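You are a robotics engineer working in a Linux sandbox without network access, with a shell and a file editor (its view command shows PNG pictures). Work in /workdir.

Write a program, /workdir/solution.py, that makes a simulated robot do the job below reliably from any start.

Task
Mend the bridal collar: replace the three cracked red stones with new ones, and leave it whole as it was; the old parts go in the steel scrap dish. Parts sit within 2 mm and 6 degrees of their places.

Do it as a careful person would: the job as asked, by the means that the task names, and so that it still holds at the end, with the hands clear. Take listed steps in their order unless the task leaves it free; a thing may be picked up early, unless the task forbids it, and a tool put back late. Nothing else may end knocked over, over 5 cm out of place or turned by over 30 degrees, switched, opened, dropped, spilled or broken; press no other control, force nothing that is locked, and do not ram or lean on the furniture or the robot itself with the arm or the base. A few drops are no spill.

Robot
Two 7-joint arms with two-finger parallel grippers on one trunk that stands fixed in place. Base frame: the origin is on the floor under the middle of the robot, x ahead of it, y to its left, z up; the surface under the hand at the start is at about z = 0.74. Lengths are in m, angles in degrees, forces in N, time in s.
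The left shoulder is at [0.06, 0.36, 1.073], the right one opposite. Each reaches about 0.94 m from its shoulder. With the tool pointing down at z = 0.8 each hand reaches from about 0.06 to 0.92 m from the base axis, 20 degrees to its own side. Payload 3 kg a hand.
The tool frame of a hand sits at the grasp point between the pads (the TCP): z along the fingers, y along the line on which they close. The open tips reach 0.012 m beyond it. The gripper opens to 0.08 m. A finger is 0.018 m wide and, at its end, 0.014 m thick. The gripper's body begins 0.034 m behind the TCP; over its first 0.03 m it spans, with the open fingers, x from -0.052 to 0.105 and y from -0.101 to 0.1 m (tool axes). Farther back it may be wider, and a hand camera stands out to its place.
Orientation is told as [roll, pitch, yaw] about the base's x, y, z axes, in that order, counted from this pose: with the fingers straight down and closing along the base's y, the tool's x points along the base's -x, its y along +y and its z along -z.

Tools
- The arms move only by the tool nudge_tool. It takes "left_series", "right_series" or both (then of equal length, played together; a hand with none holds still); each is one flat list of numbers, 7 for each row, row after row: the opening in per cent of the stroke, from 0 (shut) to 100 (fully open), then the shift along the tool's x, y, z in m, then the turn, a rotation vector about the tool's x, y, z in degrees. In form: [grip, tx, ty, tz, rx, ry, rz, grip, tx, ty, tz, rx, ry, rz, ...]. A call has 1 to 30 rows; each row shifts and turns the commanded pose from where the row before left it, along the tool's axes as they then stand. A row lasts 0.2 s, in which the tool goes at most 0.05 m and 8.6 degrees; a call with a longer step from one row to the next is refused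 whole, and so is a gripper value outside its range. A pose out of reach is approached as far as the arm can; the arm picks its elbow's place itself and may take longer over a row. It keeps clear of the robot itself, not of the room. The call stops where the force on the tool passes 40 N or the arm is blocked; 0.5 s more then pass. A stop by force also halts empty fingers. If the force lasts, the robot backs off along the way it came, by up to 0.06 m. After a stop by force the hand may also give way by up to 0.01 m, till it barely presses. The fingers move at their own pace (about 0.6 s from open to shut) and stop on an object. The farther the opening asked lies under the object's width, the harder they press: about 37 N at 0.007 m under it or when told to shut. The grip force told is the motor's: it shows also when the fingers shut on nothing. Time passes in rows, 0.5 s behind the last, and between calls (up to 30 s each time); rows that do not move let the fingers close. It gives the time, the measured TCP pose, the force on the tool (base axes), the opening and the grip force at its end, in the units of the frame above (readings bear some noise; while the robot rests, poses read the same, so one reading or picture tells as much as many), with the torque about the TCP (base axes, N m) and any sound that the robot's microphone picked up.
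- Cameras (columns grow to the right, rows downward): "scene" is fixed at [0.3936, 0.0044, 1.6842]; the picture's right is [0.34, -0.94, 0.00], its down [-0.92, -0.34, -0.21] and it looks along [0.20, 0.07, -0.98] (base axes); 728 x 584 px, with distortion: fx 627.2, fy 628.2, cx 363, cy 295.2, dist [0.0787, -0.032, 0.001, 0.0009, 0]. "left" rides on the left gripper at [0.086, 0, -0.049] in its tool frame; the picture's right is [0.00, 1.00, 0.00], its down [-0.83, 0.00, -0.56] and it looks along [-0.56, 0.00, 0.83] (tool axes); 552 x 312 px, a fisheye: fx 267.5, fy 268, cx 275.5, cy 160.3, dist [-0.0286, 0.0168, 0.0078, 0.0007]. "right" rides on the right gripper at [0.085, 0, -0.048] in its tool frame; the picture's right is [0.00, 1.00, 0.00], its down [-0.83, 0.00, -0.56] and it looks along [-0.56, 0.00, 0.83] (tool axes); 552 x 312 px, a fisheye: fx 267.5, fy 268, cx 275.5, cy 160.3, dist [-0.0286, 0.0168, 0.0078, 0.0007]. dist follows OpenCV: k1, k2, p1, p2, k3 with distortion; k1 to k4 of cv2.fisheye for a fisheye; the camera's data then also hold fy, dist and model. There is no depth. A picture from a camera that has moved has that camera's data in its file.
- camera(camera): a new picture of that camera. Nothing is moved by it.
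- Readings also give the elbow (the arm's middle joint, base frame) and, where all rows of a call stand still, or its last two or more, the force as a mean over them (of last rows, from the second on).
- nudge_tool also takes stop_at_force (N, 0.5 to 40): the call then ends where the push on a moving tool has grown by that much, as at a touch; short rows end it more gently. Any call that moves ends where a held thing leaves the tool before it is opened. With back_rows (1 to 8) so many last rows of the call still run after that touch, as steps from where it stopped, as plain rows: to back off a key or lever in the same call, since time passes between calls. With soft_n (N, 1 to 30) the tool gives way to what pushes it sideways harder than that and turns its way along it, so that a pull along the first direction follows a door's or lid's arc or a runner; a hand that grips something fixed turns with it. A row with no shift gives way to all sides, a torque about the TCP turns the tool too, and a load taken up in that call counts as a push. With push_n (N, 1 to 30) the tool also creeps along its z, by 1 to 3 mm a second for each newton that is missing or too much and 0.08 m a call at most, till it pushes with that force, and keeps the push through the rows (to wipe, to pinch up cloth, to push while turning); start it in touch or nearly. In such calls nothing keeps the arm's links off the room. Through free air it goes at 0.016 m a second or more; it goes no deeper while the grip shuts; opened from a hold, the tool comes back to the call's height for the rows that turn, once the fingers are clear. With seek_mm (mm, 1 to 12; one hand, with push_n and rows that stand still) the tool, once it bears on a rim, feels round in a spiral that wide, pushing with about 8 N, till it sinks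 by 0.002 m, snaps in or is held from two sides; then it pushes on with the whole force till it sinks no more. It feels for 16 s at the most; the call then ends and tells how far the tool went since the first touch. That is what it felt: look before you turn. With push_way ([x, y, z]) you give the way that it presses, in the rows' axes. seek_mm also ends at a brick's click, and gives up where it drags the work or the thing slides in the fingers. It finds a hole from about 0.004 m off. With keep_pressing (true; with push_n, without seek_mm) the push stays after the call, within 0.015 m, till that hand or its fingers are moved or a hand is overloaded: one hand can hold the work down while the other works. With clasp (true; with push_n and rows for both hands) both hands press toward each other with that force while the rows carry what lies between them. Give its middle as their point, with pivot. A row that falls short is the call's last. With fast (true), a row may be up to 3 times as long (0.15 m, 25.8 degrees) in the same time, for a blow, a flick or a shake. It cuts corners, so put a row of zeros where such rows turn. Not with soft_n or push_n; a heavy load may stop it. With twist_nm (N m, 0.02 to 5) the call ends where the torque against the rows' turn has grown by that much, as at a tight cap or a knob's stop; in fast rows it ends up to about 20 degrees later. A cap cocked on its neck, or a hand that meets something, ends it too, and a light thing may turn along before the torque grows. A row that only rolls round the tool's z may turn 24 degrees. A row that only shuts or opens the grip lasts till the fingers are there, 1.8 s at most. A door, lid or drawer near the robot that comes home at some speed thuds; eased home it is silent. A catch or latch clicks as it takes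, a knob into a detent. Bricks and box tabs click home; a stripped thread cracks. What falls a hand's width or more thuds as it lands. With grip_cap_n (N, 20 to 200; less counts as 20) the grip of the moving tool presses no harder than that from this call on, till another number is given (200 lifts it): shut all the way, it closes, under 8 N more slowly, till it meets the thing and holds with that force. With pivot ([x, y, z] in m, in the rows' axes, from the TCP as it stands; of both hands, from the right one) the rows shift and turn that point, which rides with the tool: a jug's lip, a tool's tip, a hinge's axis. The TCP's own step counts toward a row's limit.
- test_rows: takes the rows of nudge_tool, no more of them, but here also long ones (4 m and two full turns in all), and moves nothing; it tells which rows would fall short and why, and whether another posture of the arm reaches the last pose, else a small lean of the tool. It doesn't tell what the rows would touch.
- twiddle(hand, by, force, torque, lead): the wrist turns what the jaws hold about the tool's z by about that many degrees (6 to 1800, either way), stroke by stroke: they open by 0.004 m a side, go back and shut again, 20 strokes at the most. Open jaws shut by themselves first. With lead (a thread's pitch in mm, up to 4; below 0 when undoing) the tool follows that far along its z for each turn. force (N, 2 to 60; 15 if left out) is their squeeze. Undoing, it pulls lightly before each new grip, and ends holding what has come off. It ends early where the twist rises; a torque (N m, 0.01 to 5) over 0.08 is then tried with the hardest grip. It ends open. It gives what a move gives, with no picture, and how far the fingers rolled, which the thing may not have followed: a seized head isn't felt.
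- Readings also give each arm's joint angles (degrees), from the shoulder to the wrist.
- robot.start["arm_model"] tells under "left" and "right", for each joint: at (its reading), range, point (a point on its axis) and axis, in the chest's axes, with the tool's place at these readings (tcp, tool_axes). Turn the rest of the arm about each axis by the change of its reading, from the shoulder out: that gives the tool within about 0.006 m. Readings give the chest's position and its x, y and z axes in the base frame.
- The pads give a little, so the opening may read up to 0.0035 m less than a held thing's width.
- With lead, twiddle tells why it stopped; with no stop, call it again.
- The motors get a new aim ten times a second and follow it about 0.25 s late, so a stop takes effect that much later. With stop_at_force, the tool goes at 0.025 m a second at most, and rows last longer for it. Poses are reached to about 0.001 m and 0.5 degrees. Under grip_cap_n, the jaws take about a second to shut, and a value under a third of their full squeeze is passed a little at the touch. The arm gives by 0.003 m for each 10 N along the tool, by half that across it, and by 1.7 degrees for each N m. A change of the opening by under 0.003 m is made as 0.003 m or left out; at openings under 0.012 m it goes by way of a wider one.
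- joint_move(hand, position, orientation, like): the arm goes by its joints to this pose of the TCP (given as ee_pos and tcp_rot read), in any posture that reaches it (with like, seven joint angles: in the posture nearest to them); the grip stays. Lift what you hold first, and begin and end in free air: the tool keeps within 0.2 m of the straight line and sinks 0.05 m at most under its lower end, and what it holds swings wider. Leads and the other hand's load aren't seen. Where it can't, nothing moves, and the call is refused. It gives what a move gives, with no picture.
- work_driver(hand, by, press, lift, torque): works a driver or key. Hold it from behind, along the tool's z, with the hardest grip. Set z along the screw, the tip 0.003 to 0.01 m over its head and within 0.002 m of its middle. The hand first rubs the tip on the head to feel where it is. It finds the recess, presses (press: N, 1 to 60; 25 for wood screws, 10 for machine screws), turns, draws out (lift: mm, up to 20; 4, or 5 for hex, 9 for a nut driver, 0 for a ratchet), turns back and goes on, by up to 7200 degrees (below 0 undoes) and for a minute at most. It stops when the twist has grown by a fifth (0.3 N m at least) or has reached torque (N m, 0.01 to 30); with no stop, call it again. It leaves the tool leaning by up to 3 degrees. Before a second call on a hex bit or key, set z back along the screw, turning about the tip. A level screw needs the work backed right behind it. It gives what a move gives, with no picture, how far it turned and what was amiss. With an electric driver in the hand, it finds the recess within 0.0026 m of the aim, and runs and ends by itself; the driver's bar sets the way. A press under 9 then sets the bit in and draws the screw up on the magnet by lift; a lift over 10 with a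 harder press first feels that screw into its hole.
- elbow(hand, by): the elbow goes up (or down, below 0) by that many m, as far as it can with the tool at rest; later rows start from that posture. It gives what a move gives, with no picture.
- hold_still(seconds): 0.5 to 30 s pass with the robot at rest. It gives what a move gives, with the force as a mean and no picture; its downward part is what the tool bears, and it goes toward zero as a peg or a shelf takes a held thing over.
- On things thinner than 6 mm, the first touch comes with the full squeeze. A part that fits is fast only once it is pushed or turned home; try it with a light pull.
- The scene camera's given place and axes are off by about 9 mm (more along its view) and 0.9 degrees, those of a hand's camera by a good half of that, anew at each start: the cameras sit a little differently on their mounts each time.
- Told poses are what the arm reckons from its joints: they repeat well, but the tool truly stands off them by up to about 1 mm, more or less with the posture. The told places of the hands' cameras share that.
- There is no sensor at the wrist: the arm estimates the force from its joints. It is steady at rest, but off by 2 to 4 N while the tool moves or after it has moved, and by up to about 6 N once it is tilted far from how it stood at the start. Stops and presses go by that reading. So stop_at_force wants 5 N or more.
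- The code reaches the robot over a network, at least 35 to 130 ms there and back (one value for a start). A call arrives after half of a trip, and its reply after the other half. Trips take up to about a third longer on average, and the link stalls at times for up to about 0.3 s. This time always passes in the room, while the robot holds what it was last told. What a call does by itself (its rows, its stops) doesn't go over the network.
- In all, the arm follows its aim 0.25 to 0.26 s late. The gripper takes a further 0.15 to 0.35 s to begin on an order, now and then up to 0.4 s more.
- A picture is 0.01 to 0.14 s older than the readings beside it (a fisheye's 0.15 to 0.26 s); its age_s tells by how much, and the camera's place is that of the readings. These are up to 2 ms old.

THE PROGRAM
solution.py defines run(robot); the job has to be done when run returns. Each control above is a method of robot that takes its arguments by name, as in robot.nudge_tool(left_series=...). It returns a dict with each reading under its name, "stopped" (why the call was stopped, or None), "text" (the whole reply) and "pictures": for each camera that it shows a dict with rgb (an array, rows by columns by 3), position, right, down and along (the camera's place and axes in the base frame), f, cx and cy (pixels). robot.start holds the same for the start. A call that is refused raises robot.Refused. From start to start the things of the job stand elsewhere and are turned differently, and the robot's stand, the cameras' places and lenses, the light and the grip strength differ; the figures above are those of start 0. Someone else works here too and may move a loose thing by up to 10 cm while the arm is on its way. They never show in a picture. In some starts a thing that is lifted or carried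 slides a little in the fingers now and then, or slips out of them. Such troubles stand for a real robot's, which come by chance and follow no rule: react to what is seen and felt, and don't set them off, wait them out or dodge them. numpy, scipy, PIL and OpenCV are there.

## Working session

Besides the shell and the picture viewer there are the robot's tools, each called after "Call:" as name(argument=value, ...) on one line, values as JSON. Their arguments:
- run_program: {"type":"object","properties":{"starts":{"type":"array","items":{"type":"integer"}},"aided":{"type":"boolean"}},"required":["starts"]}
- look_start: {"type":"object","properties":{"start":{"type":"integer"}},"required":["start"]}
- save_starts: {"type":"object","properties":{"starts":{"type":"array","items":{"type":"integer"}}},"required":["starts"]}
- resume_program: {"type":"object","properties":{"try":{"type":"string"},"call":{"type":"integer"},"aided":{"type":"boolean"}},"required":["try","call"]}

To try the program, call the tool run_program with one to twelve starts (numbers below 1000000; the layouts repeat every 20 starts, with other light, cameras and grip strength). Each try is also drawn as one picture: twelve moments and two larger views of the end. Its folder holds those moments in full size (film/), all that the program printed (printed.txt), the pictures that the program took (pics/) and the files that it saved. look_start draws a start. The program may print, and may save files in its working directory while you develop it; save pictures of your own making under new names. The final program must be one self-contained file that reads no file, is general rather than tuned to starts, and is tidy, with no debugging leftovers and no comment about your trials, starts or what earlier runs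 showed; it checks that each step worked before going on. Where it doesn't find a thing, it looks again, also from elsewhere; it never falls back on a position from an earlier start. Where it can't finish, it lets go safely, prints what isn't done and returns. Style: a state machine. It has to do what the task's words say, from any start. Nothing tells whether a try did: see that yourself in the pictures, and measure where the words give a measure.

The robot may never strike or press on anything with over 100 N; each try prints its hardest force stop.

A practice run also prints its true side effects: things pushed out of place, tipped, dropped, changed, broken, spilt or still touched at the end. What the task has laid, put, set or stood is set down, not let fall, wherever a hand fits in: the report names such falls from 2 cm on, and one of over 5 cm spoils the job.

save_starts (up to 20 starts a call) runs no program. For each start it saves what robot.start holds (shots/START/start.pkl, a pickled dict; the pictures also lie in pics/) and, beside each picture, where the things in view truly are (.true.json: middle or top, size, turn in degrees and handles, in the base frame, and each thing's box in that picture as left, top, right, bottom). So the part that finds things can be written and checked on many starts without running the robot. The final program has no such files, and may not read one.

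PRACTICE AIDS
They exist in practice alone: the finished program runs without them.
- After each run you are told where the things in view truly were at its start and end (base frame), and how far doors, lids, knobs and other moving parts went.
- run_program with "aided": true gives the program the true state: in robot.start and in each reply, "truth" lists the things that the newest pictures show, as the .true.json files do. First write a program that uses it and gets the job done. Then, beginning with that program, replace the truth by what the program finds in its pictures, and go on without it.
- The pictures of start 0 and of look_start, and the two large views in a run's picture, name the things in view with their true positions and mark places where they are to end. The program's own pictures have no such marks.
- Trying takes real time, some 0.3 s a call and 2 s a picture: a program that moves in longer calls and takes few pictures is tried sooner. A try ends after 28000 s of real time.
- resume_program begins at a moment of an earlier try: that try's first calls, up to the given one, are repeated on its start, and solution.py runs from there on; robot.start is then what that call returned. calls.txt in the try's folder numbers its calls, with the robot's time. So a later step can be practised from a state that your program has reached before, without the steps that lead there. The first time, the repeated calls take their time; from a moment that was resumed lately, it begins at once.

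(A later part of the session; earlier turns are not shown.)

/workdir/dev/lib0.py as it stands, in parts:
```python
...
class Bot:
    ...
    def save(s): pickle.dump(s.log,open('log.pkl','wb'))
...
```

View /workdir/v/m.png

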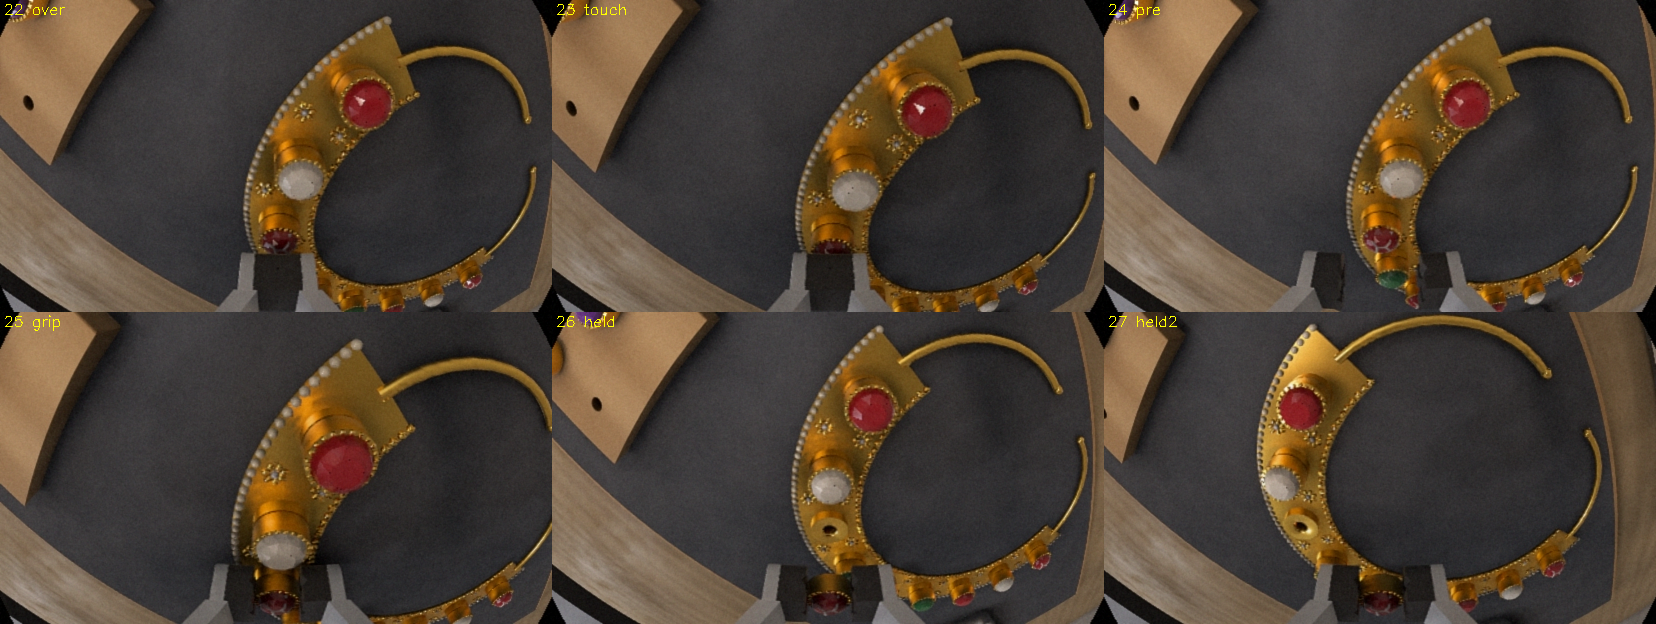

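```bash
cd /workdir; ls; ls dev runs; cat dev/lib0.py; cat dev/e8.py
```

```text
dev
pics
runs
shots
solution.py
start0
v
dev:
e1.py
e2.py
e3.py
e4.py
e5.py
e6.py
e7.py
e8.py
lib0.py
mont.py

runs:
002_start7
003_start7
004_start7
005_start7
006_start7
007_start0
007_start3
007_start7
008_start3
008_start5
008_start7
009_start7
010_start16
010_start8
011_start1
011_start13
011_start15
011_start24
011_start29
011_start38
011_start45
011_start54
011_start66
011_start7
import numpy as np, cv2, pickle, os, sys
from scipy.spatial.transform import Rotation as Rot
R0 = np.diag([-1.,1.,-1.])
def rpy2R(r): return Rot.from_euler('xyz', r, degrees=True).as_matrix() @ R0
def R2rpy(R): return Rot.from_matrix(R @ R0.T).as_euler('xyz', degrees=True)
def ori(yaw=0,pitch=0,roll=0): return rpy2R([roll,pitch,yaw])
def rv(v): return Rot.from_rotvec(np.radians(v)).as_matrix()
class Bot:
    def __init__(s, robot):
        s.r=robot; s.last=robot.start; s.grip={h:100 for h in('left','right')}; s.log=[]; s.quiet=False
        s.cmd={h:s.pose(h) for h in('left','right')}
    def pose(s,h): return np.array(s.last[h+'_ee_pos']), rpy2R(s.last[h+'_tcp_rot'])
    def heard(s): return ' '.join(l[7:] for l in s.last['text'].split('\n') if l.startswith('heard'))
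    def show(s,h,tag='',force=False):
        r=s.last
        if s.quiet and not (tag or r['stopped'] or s.heard()): return
        print(tag,h[0],r['time_s'],r[h+'_ee_pos'],r[h+'_tcp_rot'],'F',r[h+'_wrist_force'],'gap',r[h+'_finger_gap'],r[h+'_grip_force'],r['stopped'] or '', s.heard())
    def move(s,h,p=None,R=None,grip=None,step=0.04,rstep=8,n=None,tag='',rest=0,**kw):
        p0,Ra=s.cmd[h]
        if R is None: R=Ra
        if p is None: p=p0
        if grip is not None: s.grip[h]=grip
        w=Rot.from_matrix(Ra.T@R).as_rotvec(); d=np.array(p)-p0
        if n is None: n=int(max(1,np.ceil(np.linalg.norm(d)/step),np.ceil(np.degrees(np.linalg.norm(w))/rstep)))
        rows=[]
        for i in range(n):
            Ri=Ra@Rot.from_rotvec(w*i/n).as_matrix()
            rows+= [s.grip[h]]+list(Ri.T@d/n)+list(np.degrees(w)/n)
        rows=[float(x) for x in rows+[s.grip[h],0,0,0,0,0,0]*rest]
        s.cmd[h]=(np.array(p,float),R)
        for i in range(0,len(rows),210):
            s.last=s.r.nudge_tool(**{h+'_series':rows[i:i+210]},**kw)
            if s.last['stopped']: s.cmd[h]=s.pose(h); break
        if 'push_n' in kw: s.cmd[h]=s.pose(h)
        s.show(h,tag)
        return s.last
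    def by(s,h,d,**kw): return s.move(h,s.cmd[h][0]+np.array(d),**kw)
    def pic(s,cam,tag=''):
        r=s.r.camera(camera=cam)
        rec={k:v for k,v in s.last.items() if k not in('pictures','arm_model')}
        rec.update({k:v for k,v in r.items() if k!='pictures'})
        rec['pic']={k:r['pictures'][cam][k] for k in r['pictures'][cam]}; rec['cam']=cam; rec['tag']=tag
        s.log.append(rec); return rec
    def save(s): pickle.dump(s.log,open('log.pkl','wb'))
def things(tr,name): return [t for t in tr if t['name']==name]
def ringcentre(col):
    a=np.radians(col['yaw']+90); return np.array(col['centre'])+0.0205*np.array([np.cos(a),np.sin(a),0])
SH={'left':np.array([0.06,0.36,1.073]),'right':np.array([0.06,-0.36,1.073])}
SIDE={'left':1,'right':-1}
CAMP=np.array([0.0855,0,-0.0485]); CAMA=np.array([-0.5617,0,0.8273])
def lean_ori(yaw,lean=(0,0)):
    return rv([-lean[1],lean[0],0])@ori(yaw)
def split(R,h):
    z=-R[:,2]; s=np.hypot(z[0],z[1]); a=np.degrees(np.arctan2(s,z[2]))
    lean=z[:2]/max(s,1e-9)*a
    Q=rv([-lean[1],lean[0],0]).T@R@R0.T
    yaw=np.degrees(np.arctan2(Q[1,0],Q[0,0])); c=-60*SIDE[h]
    return (yaw-c+180)%360-180+c,lean
def reach(h,p,R):
    d=p-0.207*R[:,2]-SH[h]; z=d@R[:,2]; return np.hypot(np.sqrt(d@d-z*z)-0.088,z)
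def go(b,h,p,R,grip=None,rest=1,**kw):
    p0,Ra=b.cmd[h]; y0,l0=split(Ra,h); y1,l1=split(R,h)
    if grip is not None: b.grip[h]=grip
    n=int(max(1,np.ceil(np.linalg.norm(p-p0)/0.04),np.ceil(np.hypot(y1-y0,np.linalg.norm(l1-l0))/7.5)))
    rows=[]; Rp=Ra
    for i in range(1,n+1):
        Ri=lean_ori(y0+(y1-y0)*i/n,l0+(l1-l0)*i/n)
        rows+=[b.grip[h]]+list(Rp.T@(p-p0)/n)+list(np.degrees(Rot.from_matrix(Rp.T@Ri).as_rotvec())); Rp=Ri
    rows=[float(x) for x in rows+[b.grip[h],0,0,0,0,0,0]*rest]
    b.cmd[h]=(np.array(p,float),R)
    for i in range(0,len(rows),210):
        b.last=b.r.nudge_tool(**{h+'_series':rows[i:i+210]},**kw)
        if b.last['stopped']: b.cmd[h]=b.pose(h); break
    b.show(h)
    e=np.linalg.norm(b.pose(h)[0]-p)
    if e>0.004: print('short',h,p,y1,l1,round(e,4)); b.cmd[h]=b.pose(h)
def view(b,h,t,yaw,lean,dist,tag):
    R=lean_ori(yaw,lean); p=np.array(t)-R@(CAMA*dist+CAMP)
    u=SH[h]-p; u[2]=0; u/=np.linalg.norm(u)
    while reach(h,p,R)>0.69: p=p+0.005*u
    go(b,h,p,R); return b.pic(h,tag)
def park(b,h): go(b,h,np.array([0.42,0.40*SIDE[h],1.05]),ori(0))
def run(robot):
    sys.stdout=open('out.txt','w')
    b=Bot(robot); b.quiet=True
    tr=list(robot.start['truth'])
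    for h in ('left','right'):
        view(b,h,[0.63,0.22*SIDE[h],0.75],0,(18,0),0.35,'survey')
        tr+=b.log[-1]['truth']
    park(b,'right'); 
    col=things(tr,'bridal collar')[0]; c=ringcentre(col); t=c+2.2*(np.array(col['centre'])-c); t[2]=0.763
    for h in ('left','right'):
        s=SIDE[h]; u=SH[h]-t; u=u[:2]/np.linalg.norm(u[:2]); w=np.array([-u[1],u[0]])*s
        for yaw,lean,d in [(0,(20,0),0.2),(0,-20*w,0.16),(0,15*u+15*w,0.17),(-70*s,25*u,0.16),(-90*s,0*u,0.15),(-150*s,0*u,0.16),(-150*s,30*u,0.16)]:
            view(b,h,t,yaw,lean,d,'cal')
        if h=='left':
            ls={tuple(x['centre']) for x in things(tr,'red stone') if x['foot_top_z']!=[0.751,0.768]}
            for q in sorted(ls,key=lambda q:q[1]):
                q=np.array(q)
                for k,(off,lean) in enumerate([((-0.03,0.07,0.115),(15,0)),((-0.03,-0.07,0.115),(15,0)),((-0.09,0,0.095),(0,0))]):
                    R=lean_ori(0,lean); go(b,h,q+off-R@CAMP,R); b.pic(h,'stone%d'%k)
                view(b,h,q,-90,(0,0),0.125,'stone3')
        else:
            d=things(tr,'steel scrap dish')
            if d: view(b,h,d[0]['centre'],0,(10,0),0.2,'dish')
        # touch and pull
        cr=sorted({tuple(x['centre']) for x in things(tr,'cracked red stone')},key=lambda q:-q[1])
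        t2=np.array(cr[0 if h=='left' else 2]); t2[2]=0.768
        inw=c-t2; inw[2]=0; inw/=np.linalg.norm(inw)
        yaw=np.degrees(np.arctan2(inw[1],inw[0]))-90
        R=ori(yaw)
        go(b,h,t2+[0,0,0.05],R,grip=0); b.pic(h,'shut')
        go(b,h,t2+[0,0,0.018],R); b.pic(h,'over')
        b.move(h,t2+[0,0,0.008],R,step=0.001,stop_at_force=5); b.pic(h,'touch')
        go(b,h,t2+[0,0,0.025],R); go(b,h,t2+[0,0,0.02],R,grip=36); b.pic(h,'pre')
        b.move(h,t2,R,step=0.01); b.move(h,grip=0); b.pic(h,'grip')
        piv=t2+[0,0,-0.013]+0.0085*inw; ax=np.cross([0,0,1],inw); a=0
        if 'pop' not in b.heard():
          while a<14:
            a+=2; Q=rv(ax*a); b.move(h,piv+Q@(t2-piv)+[0,0,0.0003*a],Q@R)
            if 'pop' in b.heard(): break
        print('angle',a)
        b.by(h,[0,0,0.006],step=0.003)
        go(b,h,t2+[0,0,0.03],R); b.pic(h,'held')
        go(b,h,t2+[0,0,0.03]+inw*0.04,R); b.pic(h,'held2')
        go(b,h,t2+[0,0,0.0]+inw*0.04,R); b.move(h,grip=36); go(b,h,t2+[0,0,0.04]+inw*0.04,R,grip=100); b.pic(h,'put')
        park(b,h)
    b.pic('scene','end')
    b.save(); sys.stdout.close(); sys.stdout=sys.__stdout__
```

```bash
cd /workdir; cat dev/mont.py; python3 - <<'E'
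import pickle
L=pickle.load(open('runs/011_start7/log.pkl','rb'))
for i,r in enumerate(L): print(i,r['cam'],r['tag'],end=' | ')
print()
for t in L[0]['truth']: print(t)
print({k:v for k,v in L[0]['pic'].items() if k!='rgb'})
E
python3 dev/mont.py runs/011_start7 "[0,1,2,3,4,5,6,7,8]" 3 1
```

```text
import sys, pickle, numpy as np, cv2
from PIL import Image
def mont(ims, cols, path, scale=1):
    h=max(i.shape[0] for i in ims); w=max(i.shape[1] for i in ims)
    rows=(len(ims)+cols-1)//cols
    out=np.zeros((rows*h,cols*w,3),np.uint8)
    for k,i in enumerate(ims): out[(k//cols)*h:(k//cols)*h+i.shape[0],(k%cols)*w:(k%cols)*w+i.shape[1]]=i
    if scale!=1: out=cv2.resize(out,None,fx=scale,fy=scale,interpolation=cv2.INTER_CUBIC)
    Image.fromarray(out).save(path)
if __name__=='__main__':
    L=pickle.load(open(sys.argv[1]+'/log.pkl','rb'))
    idx=eval(sys.argv[2]) if len(sys.argv)>2 else range(len(L))
    cols=int(sys.argv[3]) if len(sys.argv)>3 else 3
    sc=float(sys.argv[4]) if len(sys.argv)>4 else 1
    crop=eval(sys.argv[5]) if len(sys.argv)>5 else None
    ims=[]
    for i in idx:
        im=L[i]['pic']['rgb'].copy()
        if crop: im=im[crop[1]:crop[3],crop[0]:crop[2]].copy()
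        im=cv2.resize(im,None,fx=sc,fy=sc,interpolation=cv2.INTER_CUBIC)
        cv2.putText(im,f"{i} {L[i]['tag']}",(3,14),0,0.5,(255,255,0),1); ims.append(im)
    mont(ims,cols,'v/m.png')
0 left survey | 1 right survey | 2 left cal | 3 left cal | 4 left cal | 5 left cal | 6 left cal | 7 left cal | 8 left cal | 9 left stone0 | 10 left stone1 | 11 left stone2 | 12 left stone3 | 13 left stone0 | 14 left stone1 | 15 left stone2 | 16 left stone3 | 17 left stone0 | 18 left stone1 | 19 left stone2 | 20 left stone3 | 21 left shut | 22 left over | 23 left touch | 24 left pre | 25 left grip | 26 left held | 27 left held2 | 28 left put | 29 right cal | 30 right cal | 31 right cal | 32 right cal | 33 right cal | 34 right cal | 35 right cal | 36 right dish | 37 right shut | 38 right over | 39 right touch | 40 right pre | 41 right grip | 42 right held | 43 right held2 | 44 right put | 45 scene end | 
{'name': 'bridal collar', 'centre': [0.667, 0.022, 0.752], 'size': [0.207, 0.169, 0.007], 'yaw': -87.0, 'tilt': 0, 'foot_top_z': [0.748, 0.755]}
{'name': 'red stone', 'centre': [0.678, 0.111, 0.76], 'size': [0.018, 0.018, 0.016], 'yaw': -87.0, 'tilt': 0, 'foot_top_z': [0.751, 0.768]}
{'name': 'white stone', 'centre': [0.646, 0.102, 0.76], 'size': [0.018, 0.018, 0.016], 'yaw': -87.0, 'tilt': 0, 'foot_top_z': [0.751, 0.768]}
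{'name': 'red stone', 'centre': [0.494, 0.13, 0.748], 'size': [0.018, 0.018, 0.016], 'yaw': -148.0, 'tilt': 29, 'foot_top_z': [0.735, 0.761]}
{'name': 'green stone', 'centre': [0.603, 0.052, 0.76], 'size': [0.018, 0.018, 0.016], 'yaw': -87.0, 'tilt': 0, 'foot_top_z': [0.751, 0.768]}
{'name': 'red stone', 'centre': [0.588, 0.286, 0.757], 'size': [0.018, 0.018, 0.016], 'yaw': -16.0, 'tilt': 0, 'foot_top_z': [0.749, 0.765]}
{'name': 'green stone', 'centre': [0.606, -0.014, 0.76], 'size': [0.018, 0.018, 0.016], 'yaw': -87.0, 'tilt': 0, 'foot_top_z': [0.751, 0.768]}
{'name': 'red stone', 'centre': [0.626, -0.041, 0.76], 'size': [0.018, 0.018, 0.016], 'yaw': -87.0, 'tilt': 0, 'foot_top_z': [0.751, 0.768]}
{'name': 'white stone', 'centre': [0.655, -0.059, 0.76], 'size': [0.018, 0.018, 0.016], 'yaw': -87.0, 'tilt': 0, 'foot_top_z': [0.751, 0.768]}
{'name': 'red stone', 'centre': [0.525, 0.059, 0.748], 'size': [0.018, 0.018, 0.016], 'yaw': 98.0, 'tilt': 180, 'foot_top_z': [0.74, 0.756]}
{'name': 'cracked red stone', 'centre': [0.619, 0.081, 0.76], 'size': [0.018, 0.018, 0.016], 'yaw': -87.0, 'tilt': 0, 'foot_top_z': [0.751, 0.768]}
{'name': 'cracked red stone', 'centre': [0.598, 0.019, 0.76], 'size': [0.018, 0.018, 0.016], 'yaw': -87.0, 'tilt': 0, 'foot_top_z': [0.751, 0.768]}
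{'name': 'cracked red stone', 'centre': [0.688, -0.064, 0.76], 'size': [0.018, 0.018, 0.016], 'yaw': -87.0, 'tilt': 0, 'foot_top_z': [0.751, 0.768]}
{'name': 'dish', 'top': [0.645, -0.155, 0.753], 'size': [0.104, 0.084], 'yaw': -90.0}
{'name': 'pink stone', 'centre': [0.625, 0.255, 0.765], 'size': [0.018, 0.018, 0.016], 'yaw': 90.0, 'tilt': 0, 'foot_top_z': [0.757, 0.773]}
{'name': 'purple stone', 'centre': [0.665, 0.237, 0.765], 'size': [0.018, 0.018, 0.016], 'yaw': 90.0, 'tilt': 0, 'foot_top_z': [0.757, 0.773]}
{'position': array([0.5325, 0.2199, 1.0859]), 'right': array([1.7e-03, 1.0e+00, 2.0e-04]), 'down': array([ 0.9591, -0.0017,  0.283 ]), 'along': array([ 2.830e-01, -2.000e-04, -9.591e-01]), 'f': 267.5, 'cx': 275.5, 'cy': 160.3, 'fy': 268.0, 'dist': array([-0.0286,  0.0168,  0.0078,  0.0007]), 'model': 'fisheye', 'age_s': 0.208}
```

View /workdir/v/m.png

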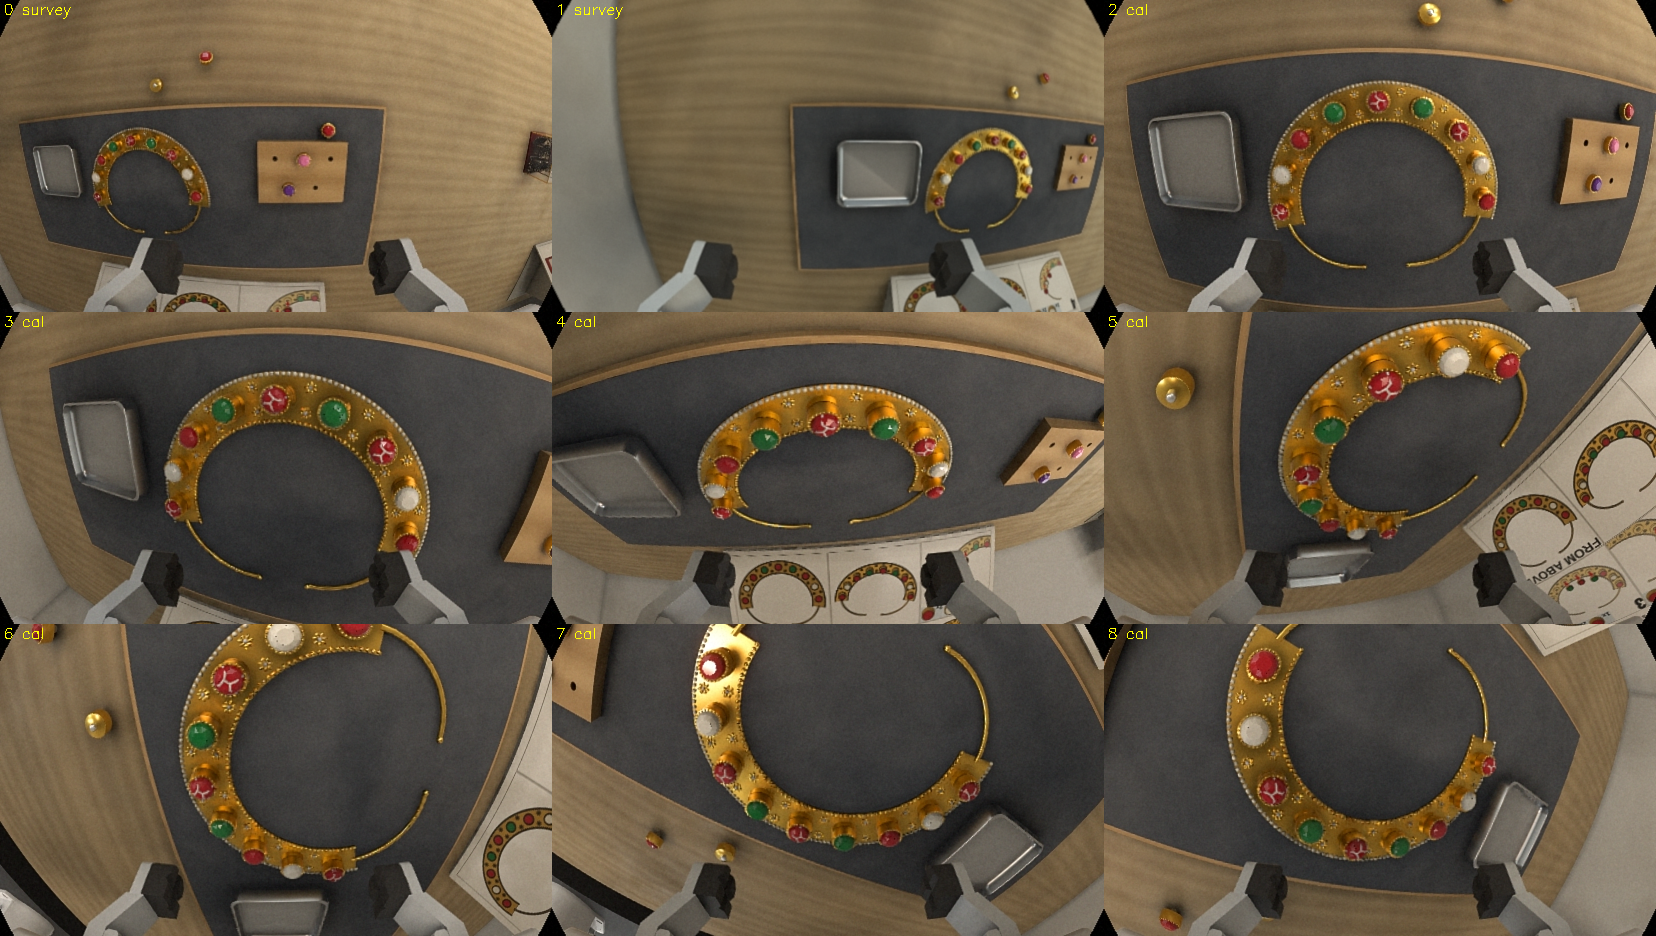

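```bash
cd /workdir; python3 dev/mont.py runs/011_start7 "[9,10,11,12,13,14,15,16,17,18,19,20]" 3 1; cp v/m.png v/m1.png;  python3 dev/mont.py runs/011_start7 "[21,23,24,25,26,27,28,36,42]" 3 1
```

```text
(no output)
```

View /workdir/v/m1.png

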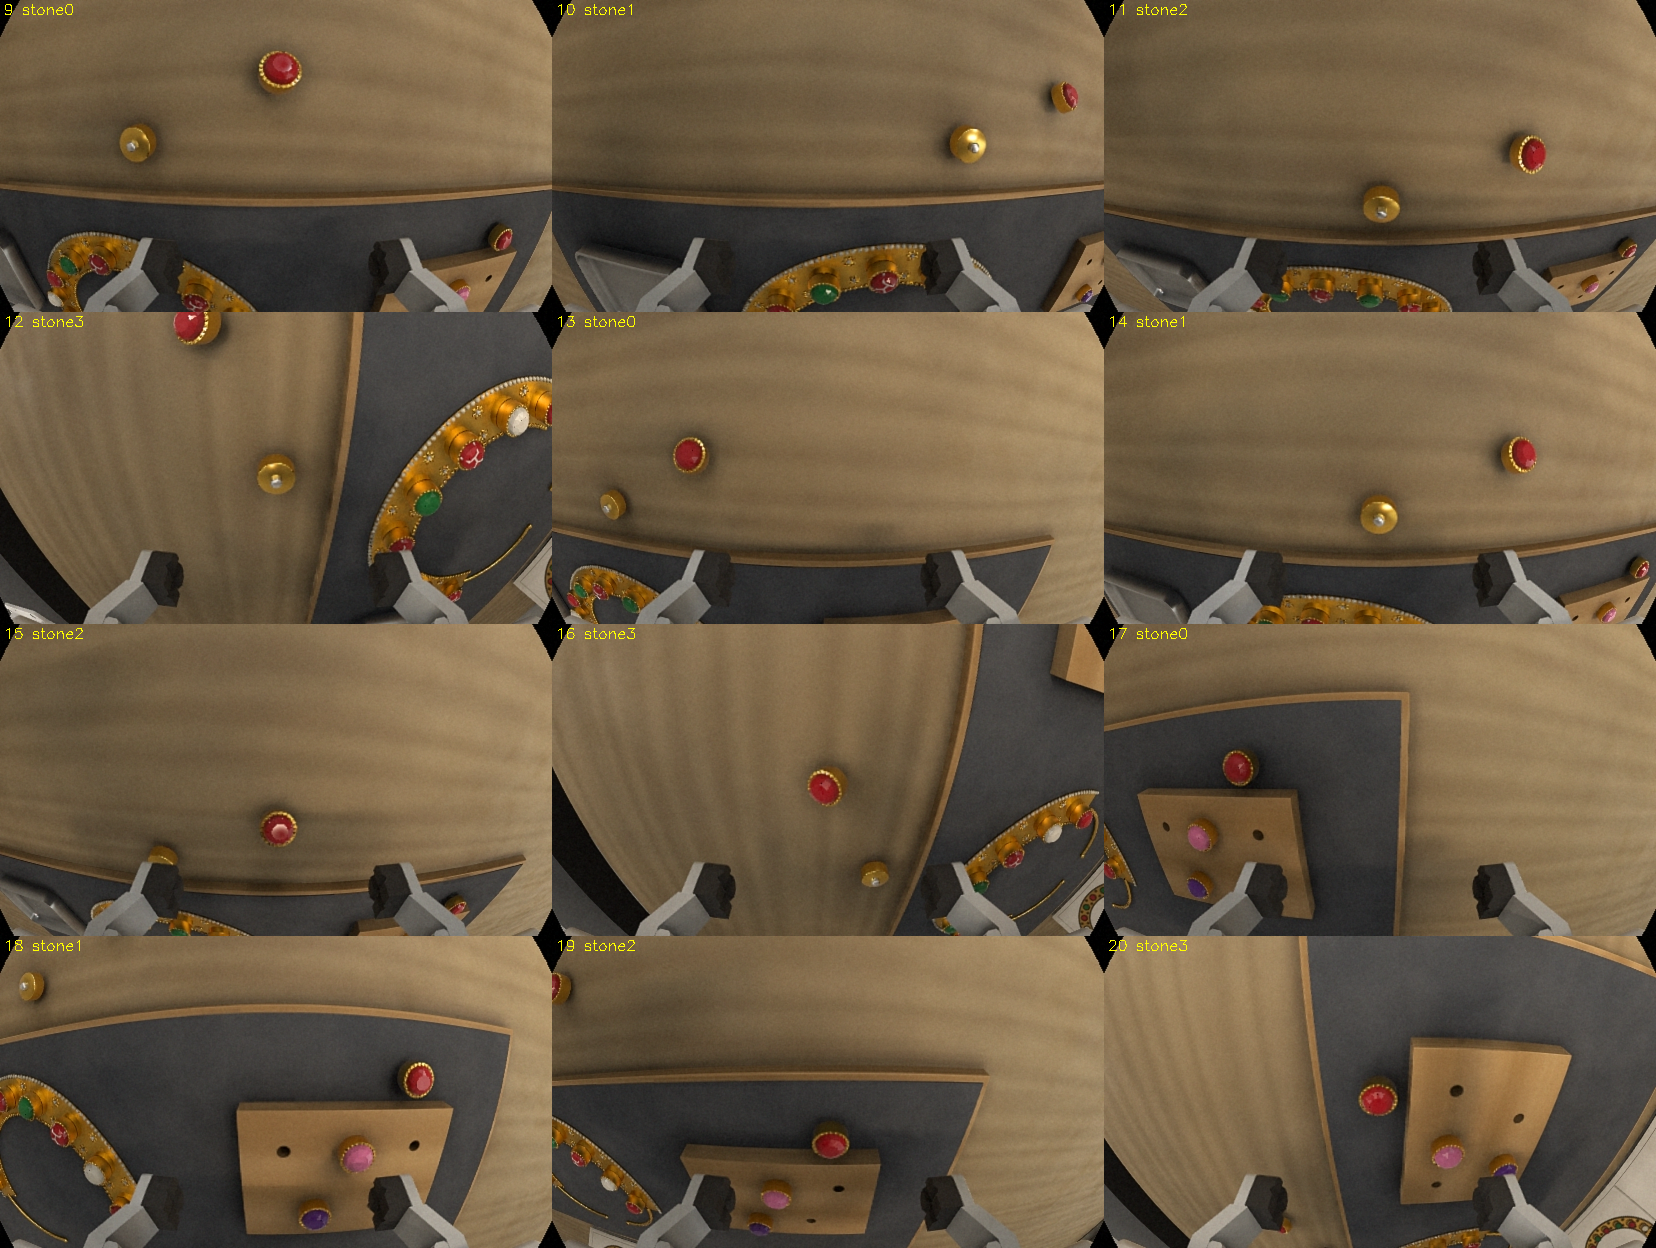

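View /workdir/v/m.png

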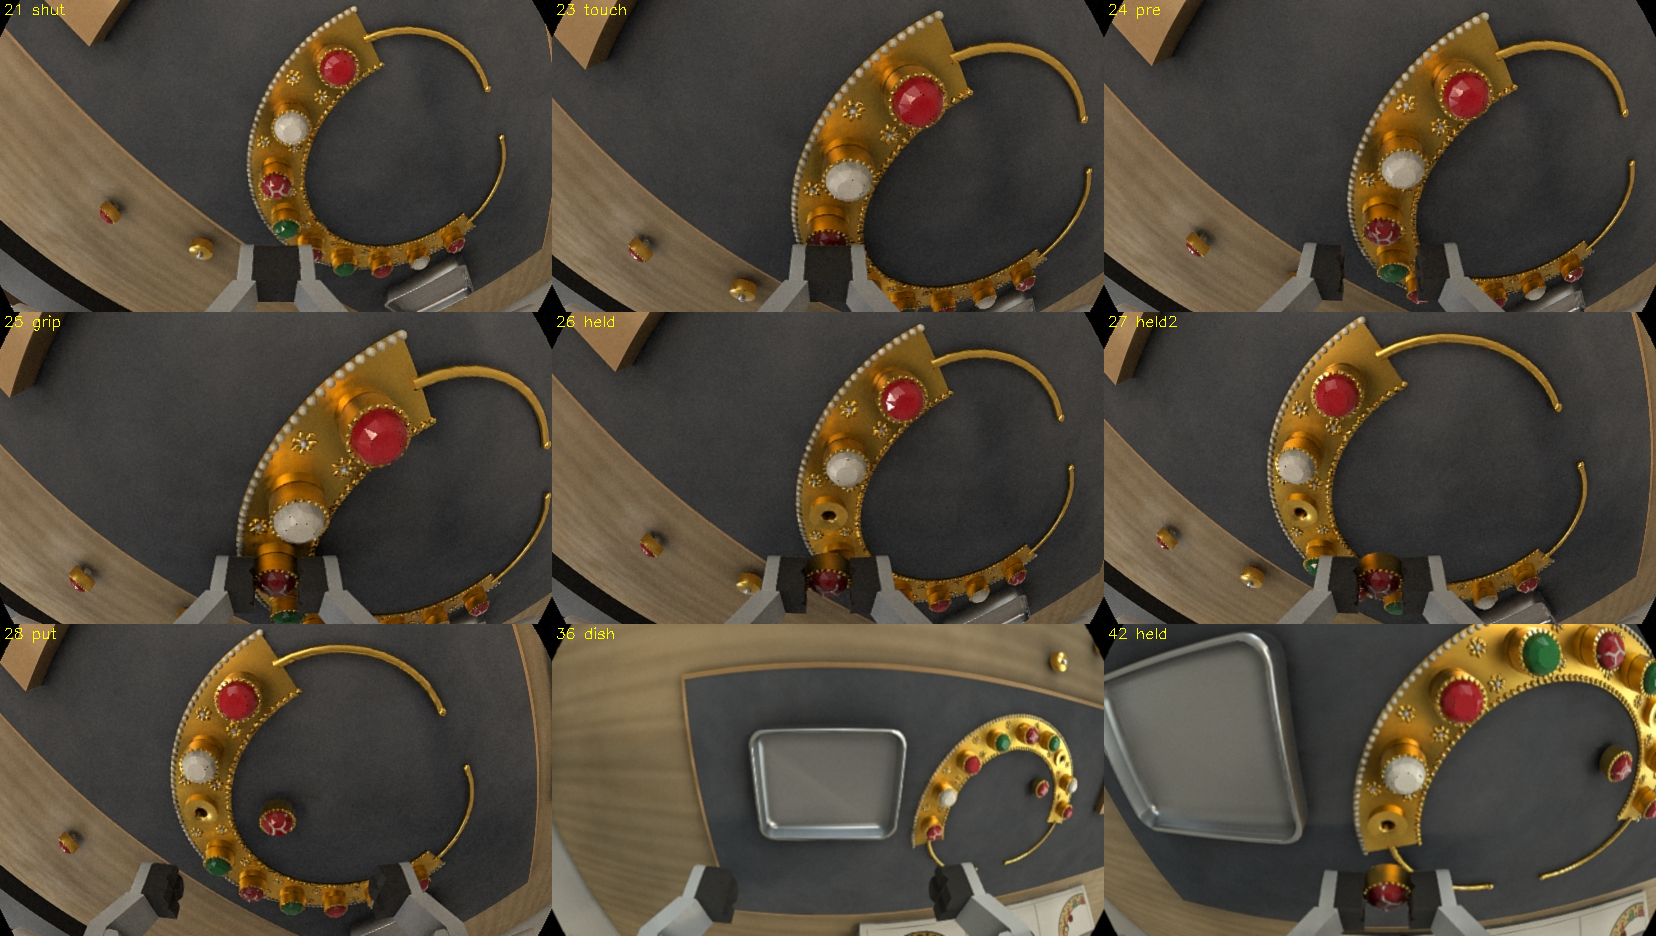

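```bash
cd /workdir; cat > dev/data.py <<'E'
import pickle, glob, numpy as np, cv2
from PIL import Image
RUNS=['runs/010_start8','runs/010_start16']+['runs/011_start%d'%s for s in (1,24,45,66,7,29,13,54,15,38)]
def load(r): return pickle.load(open(r+'/log.pkl','rb'))
def mont(ims, cols, path='v/m.png', scale=1):
    ims=[np.dstack([i]*3) if i.ndim==2 else i for i in ims]
    h=max(i.shape[0] for i in ims); w=max(i.shape[1] for i in ims)
    rows=(len(ims)+cols-1)//cols
    out=np.zeros((rows*h,cols*w,3),np.uint8)
    for k,i in enumerate(ims): out[(k//cols)*h:(k//cols)*h+i.shape[0],(k%cols)*w:(k%cols)*w+i.shape[1]]=i
    if scale!=1: out=cv2.resize(out,None,fx=scale,fy=scale,interpolation=cv2.INTER_CUBIC)
    Image.fromarray(out).save(path)
def label(im,s):
    im=np.ascontiguousarray(im); cv2.putText(im,str(s),(2,11),0,0.4,(255,255,0),1); return im
E
cat > dev/c1.py <<'E'
from data import *
ims=[]
for r in RUNS:
    L=load(r)
    for h in('left','right'):
        H=np.zeros((260,270))
        for x in L:
            if x['cam']==h and x['tag'] in('cal','stone0','stone1','stone3','dish'):
                im=cv2.GaussianBlur(x['pic']['rgb'].astype(np.float32),(0,0),0.8)+4
                a=np.log(im[...,0]/im[...,1]); b=np.log(im[...,2]/im[...,1]); m=im.max(2)>40
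                H+=np.histogram2d(b[m],a[m],bins=(260,270),range=((-2.6,1.3),(-1.8,2.25)))[0]
        I=np.clip(np.log1p(H)*32,0,255).astype(np.uint8); I=np.dstack([I]*3)
        for v in np.arange(-2.5,2.5,0.5):
            c=(255,0,0) if v==0 else (0,70,120)
            I[:,int(np.clip((v+1.8)/0.015,0,269))]=c; I[int(np.clip((v+2.6)/0.015,0,259))]=c
        ims.append(label(I,r[9:]+h))
mont(ims,6)
E
PYTHONPATH=dev python3 dev/c1.py
```

```text
Traceback (most recent call last):
  File "/workdir/dev/c1.py", line 1, in <module>
    from data import *
  File "/workdir/dev/data.py", line 1, in <module>
    import pickle, glob, numpy as np, cv2
ModuleNotFoundError: No module named 'cv2'
```

View /workdir/v/m.png

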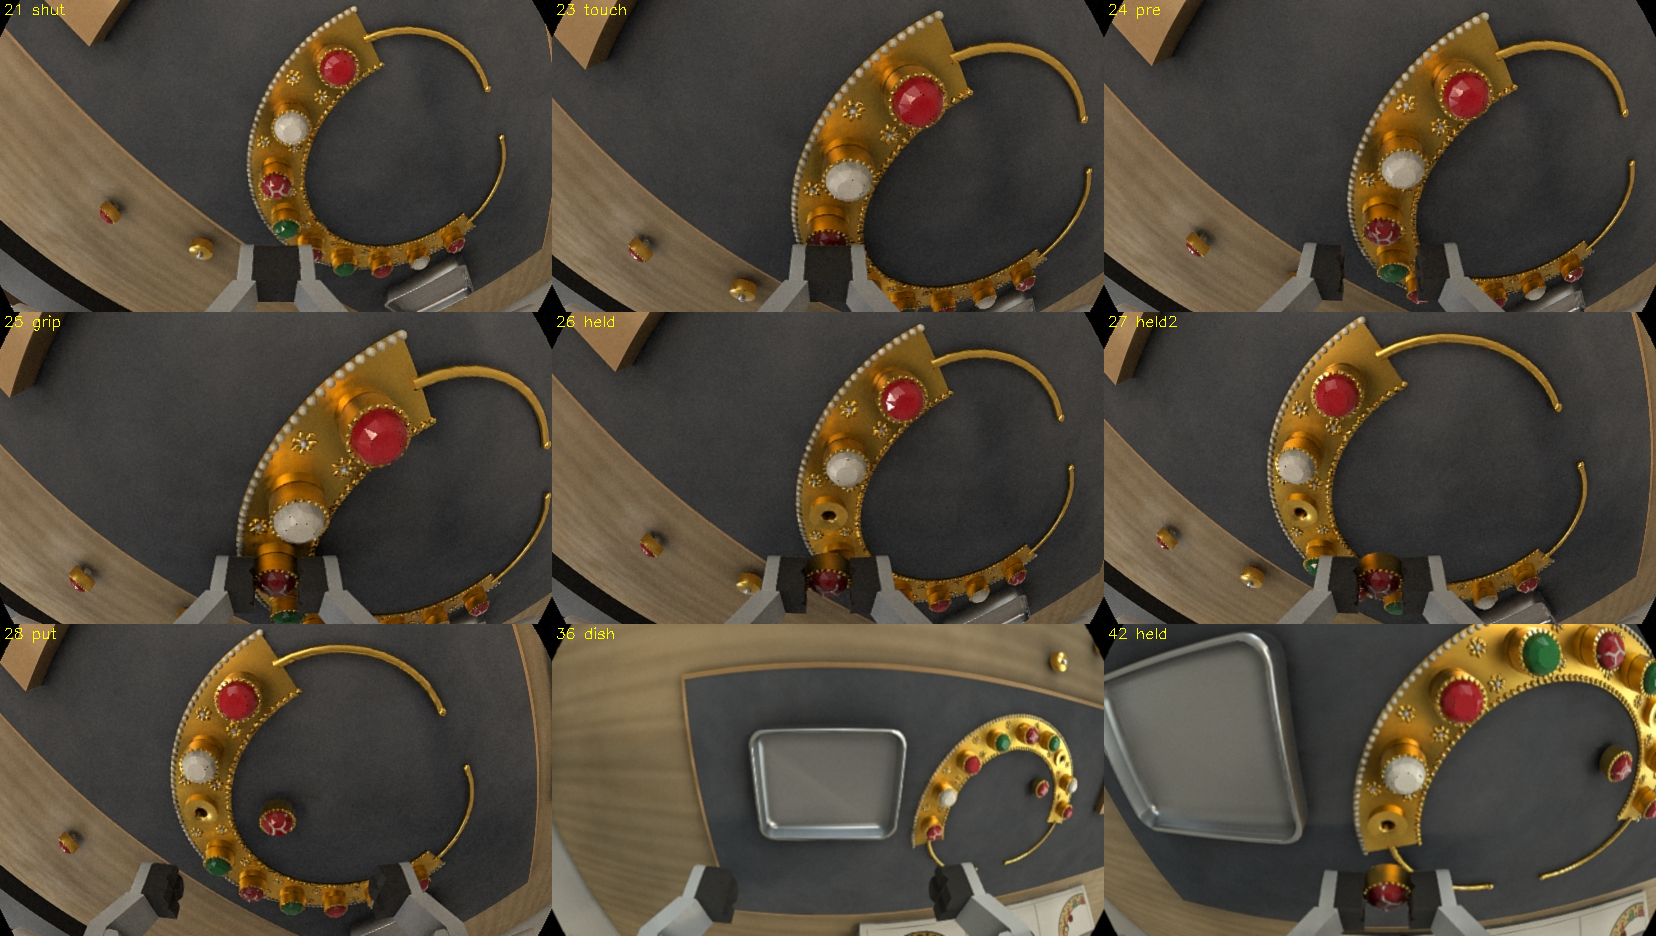

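```bash
cd /workdir; python3 dev/c1.py
```

```text
(no output)
```

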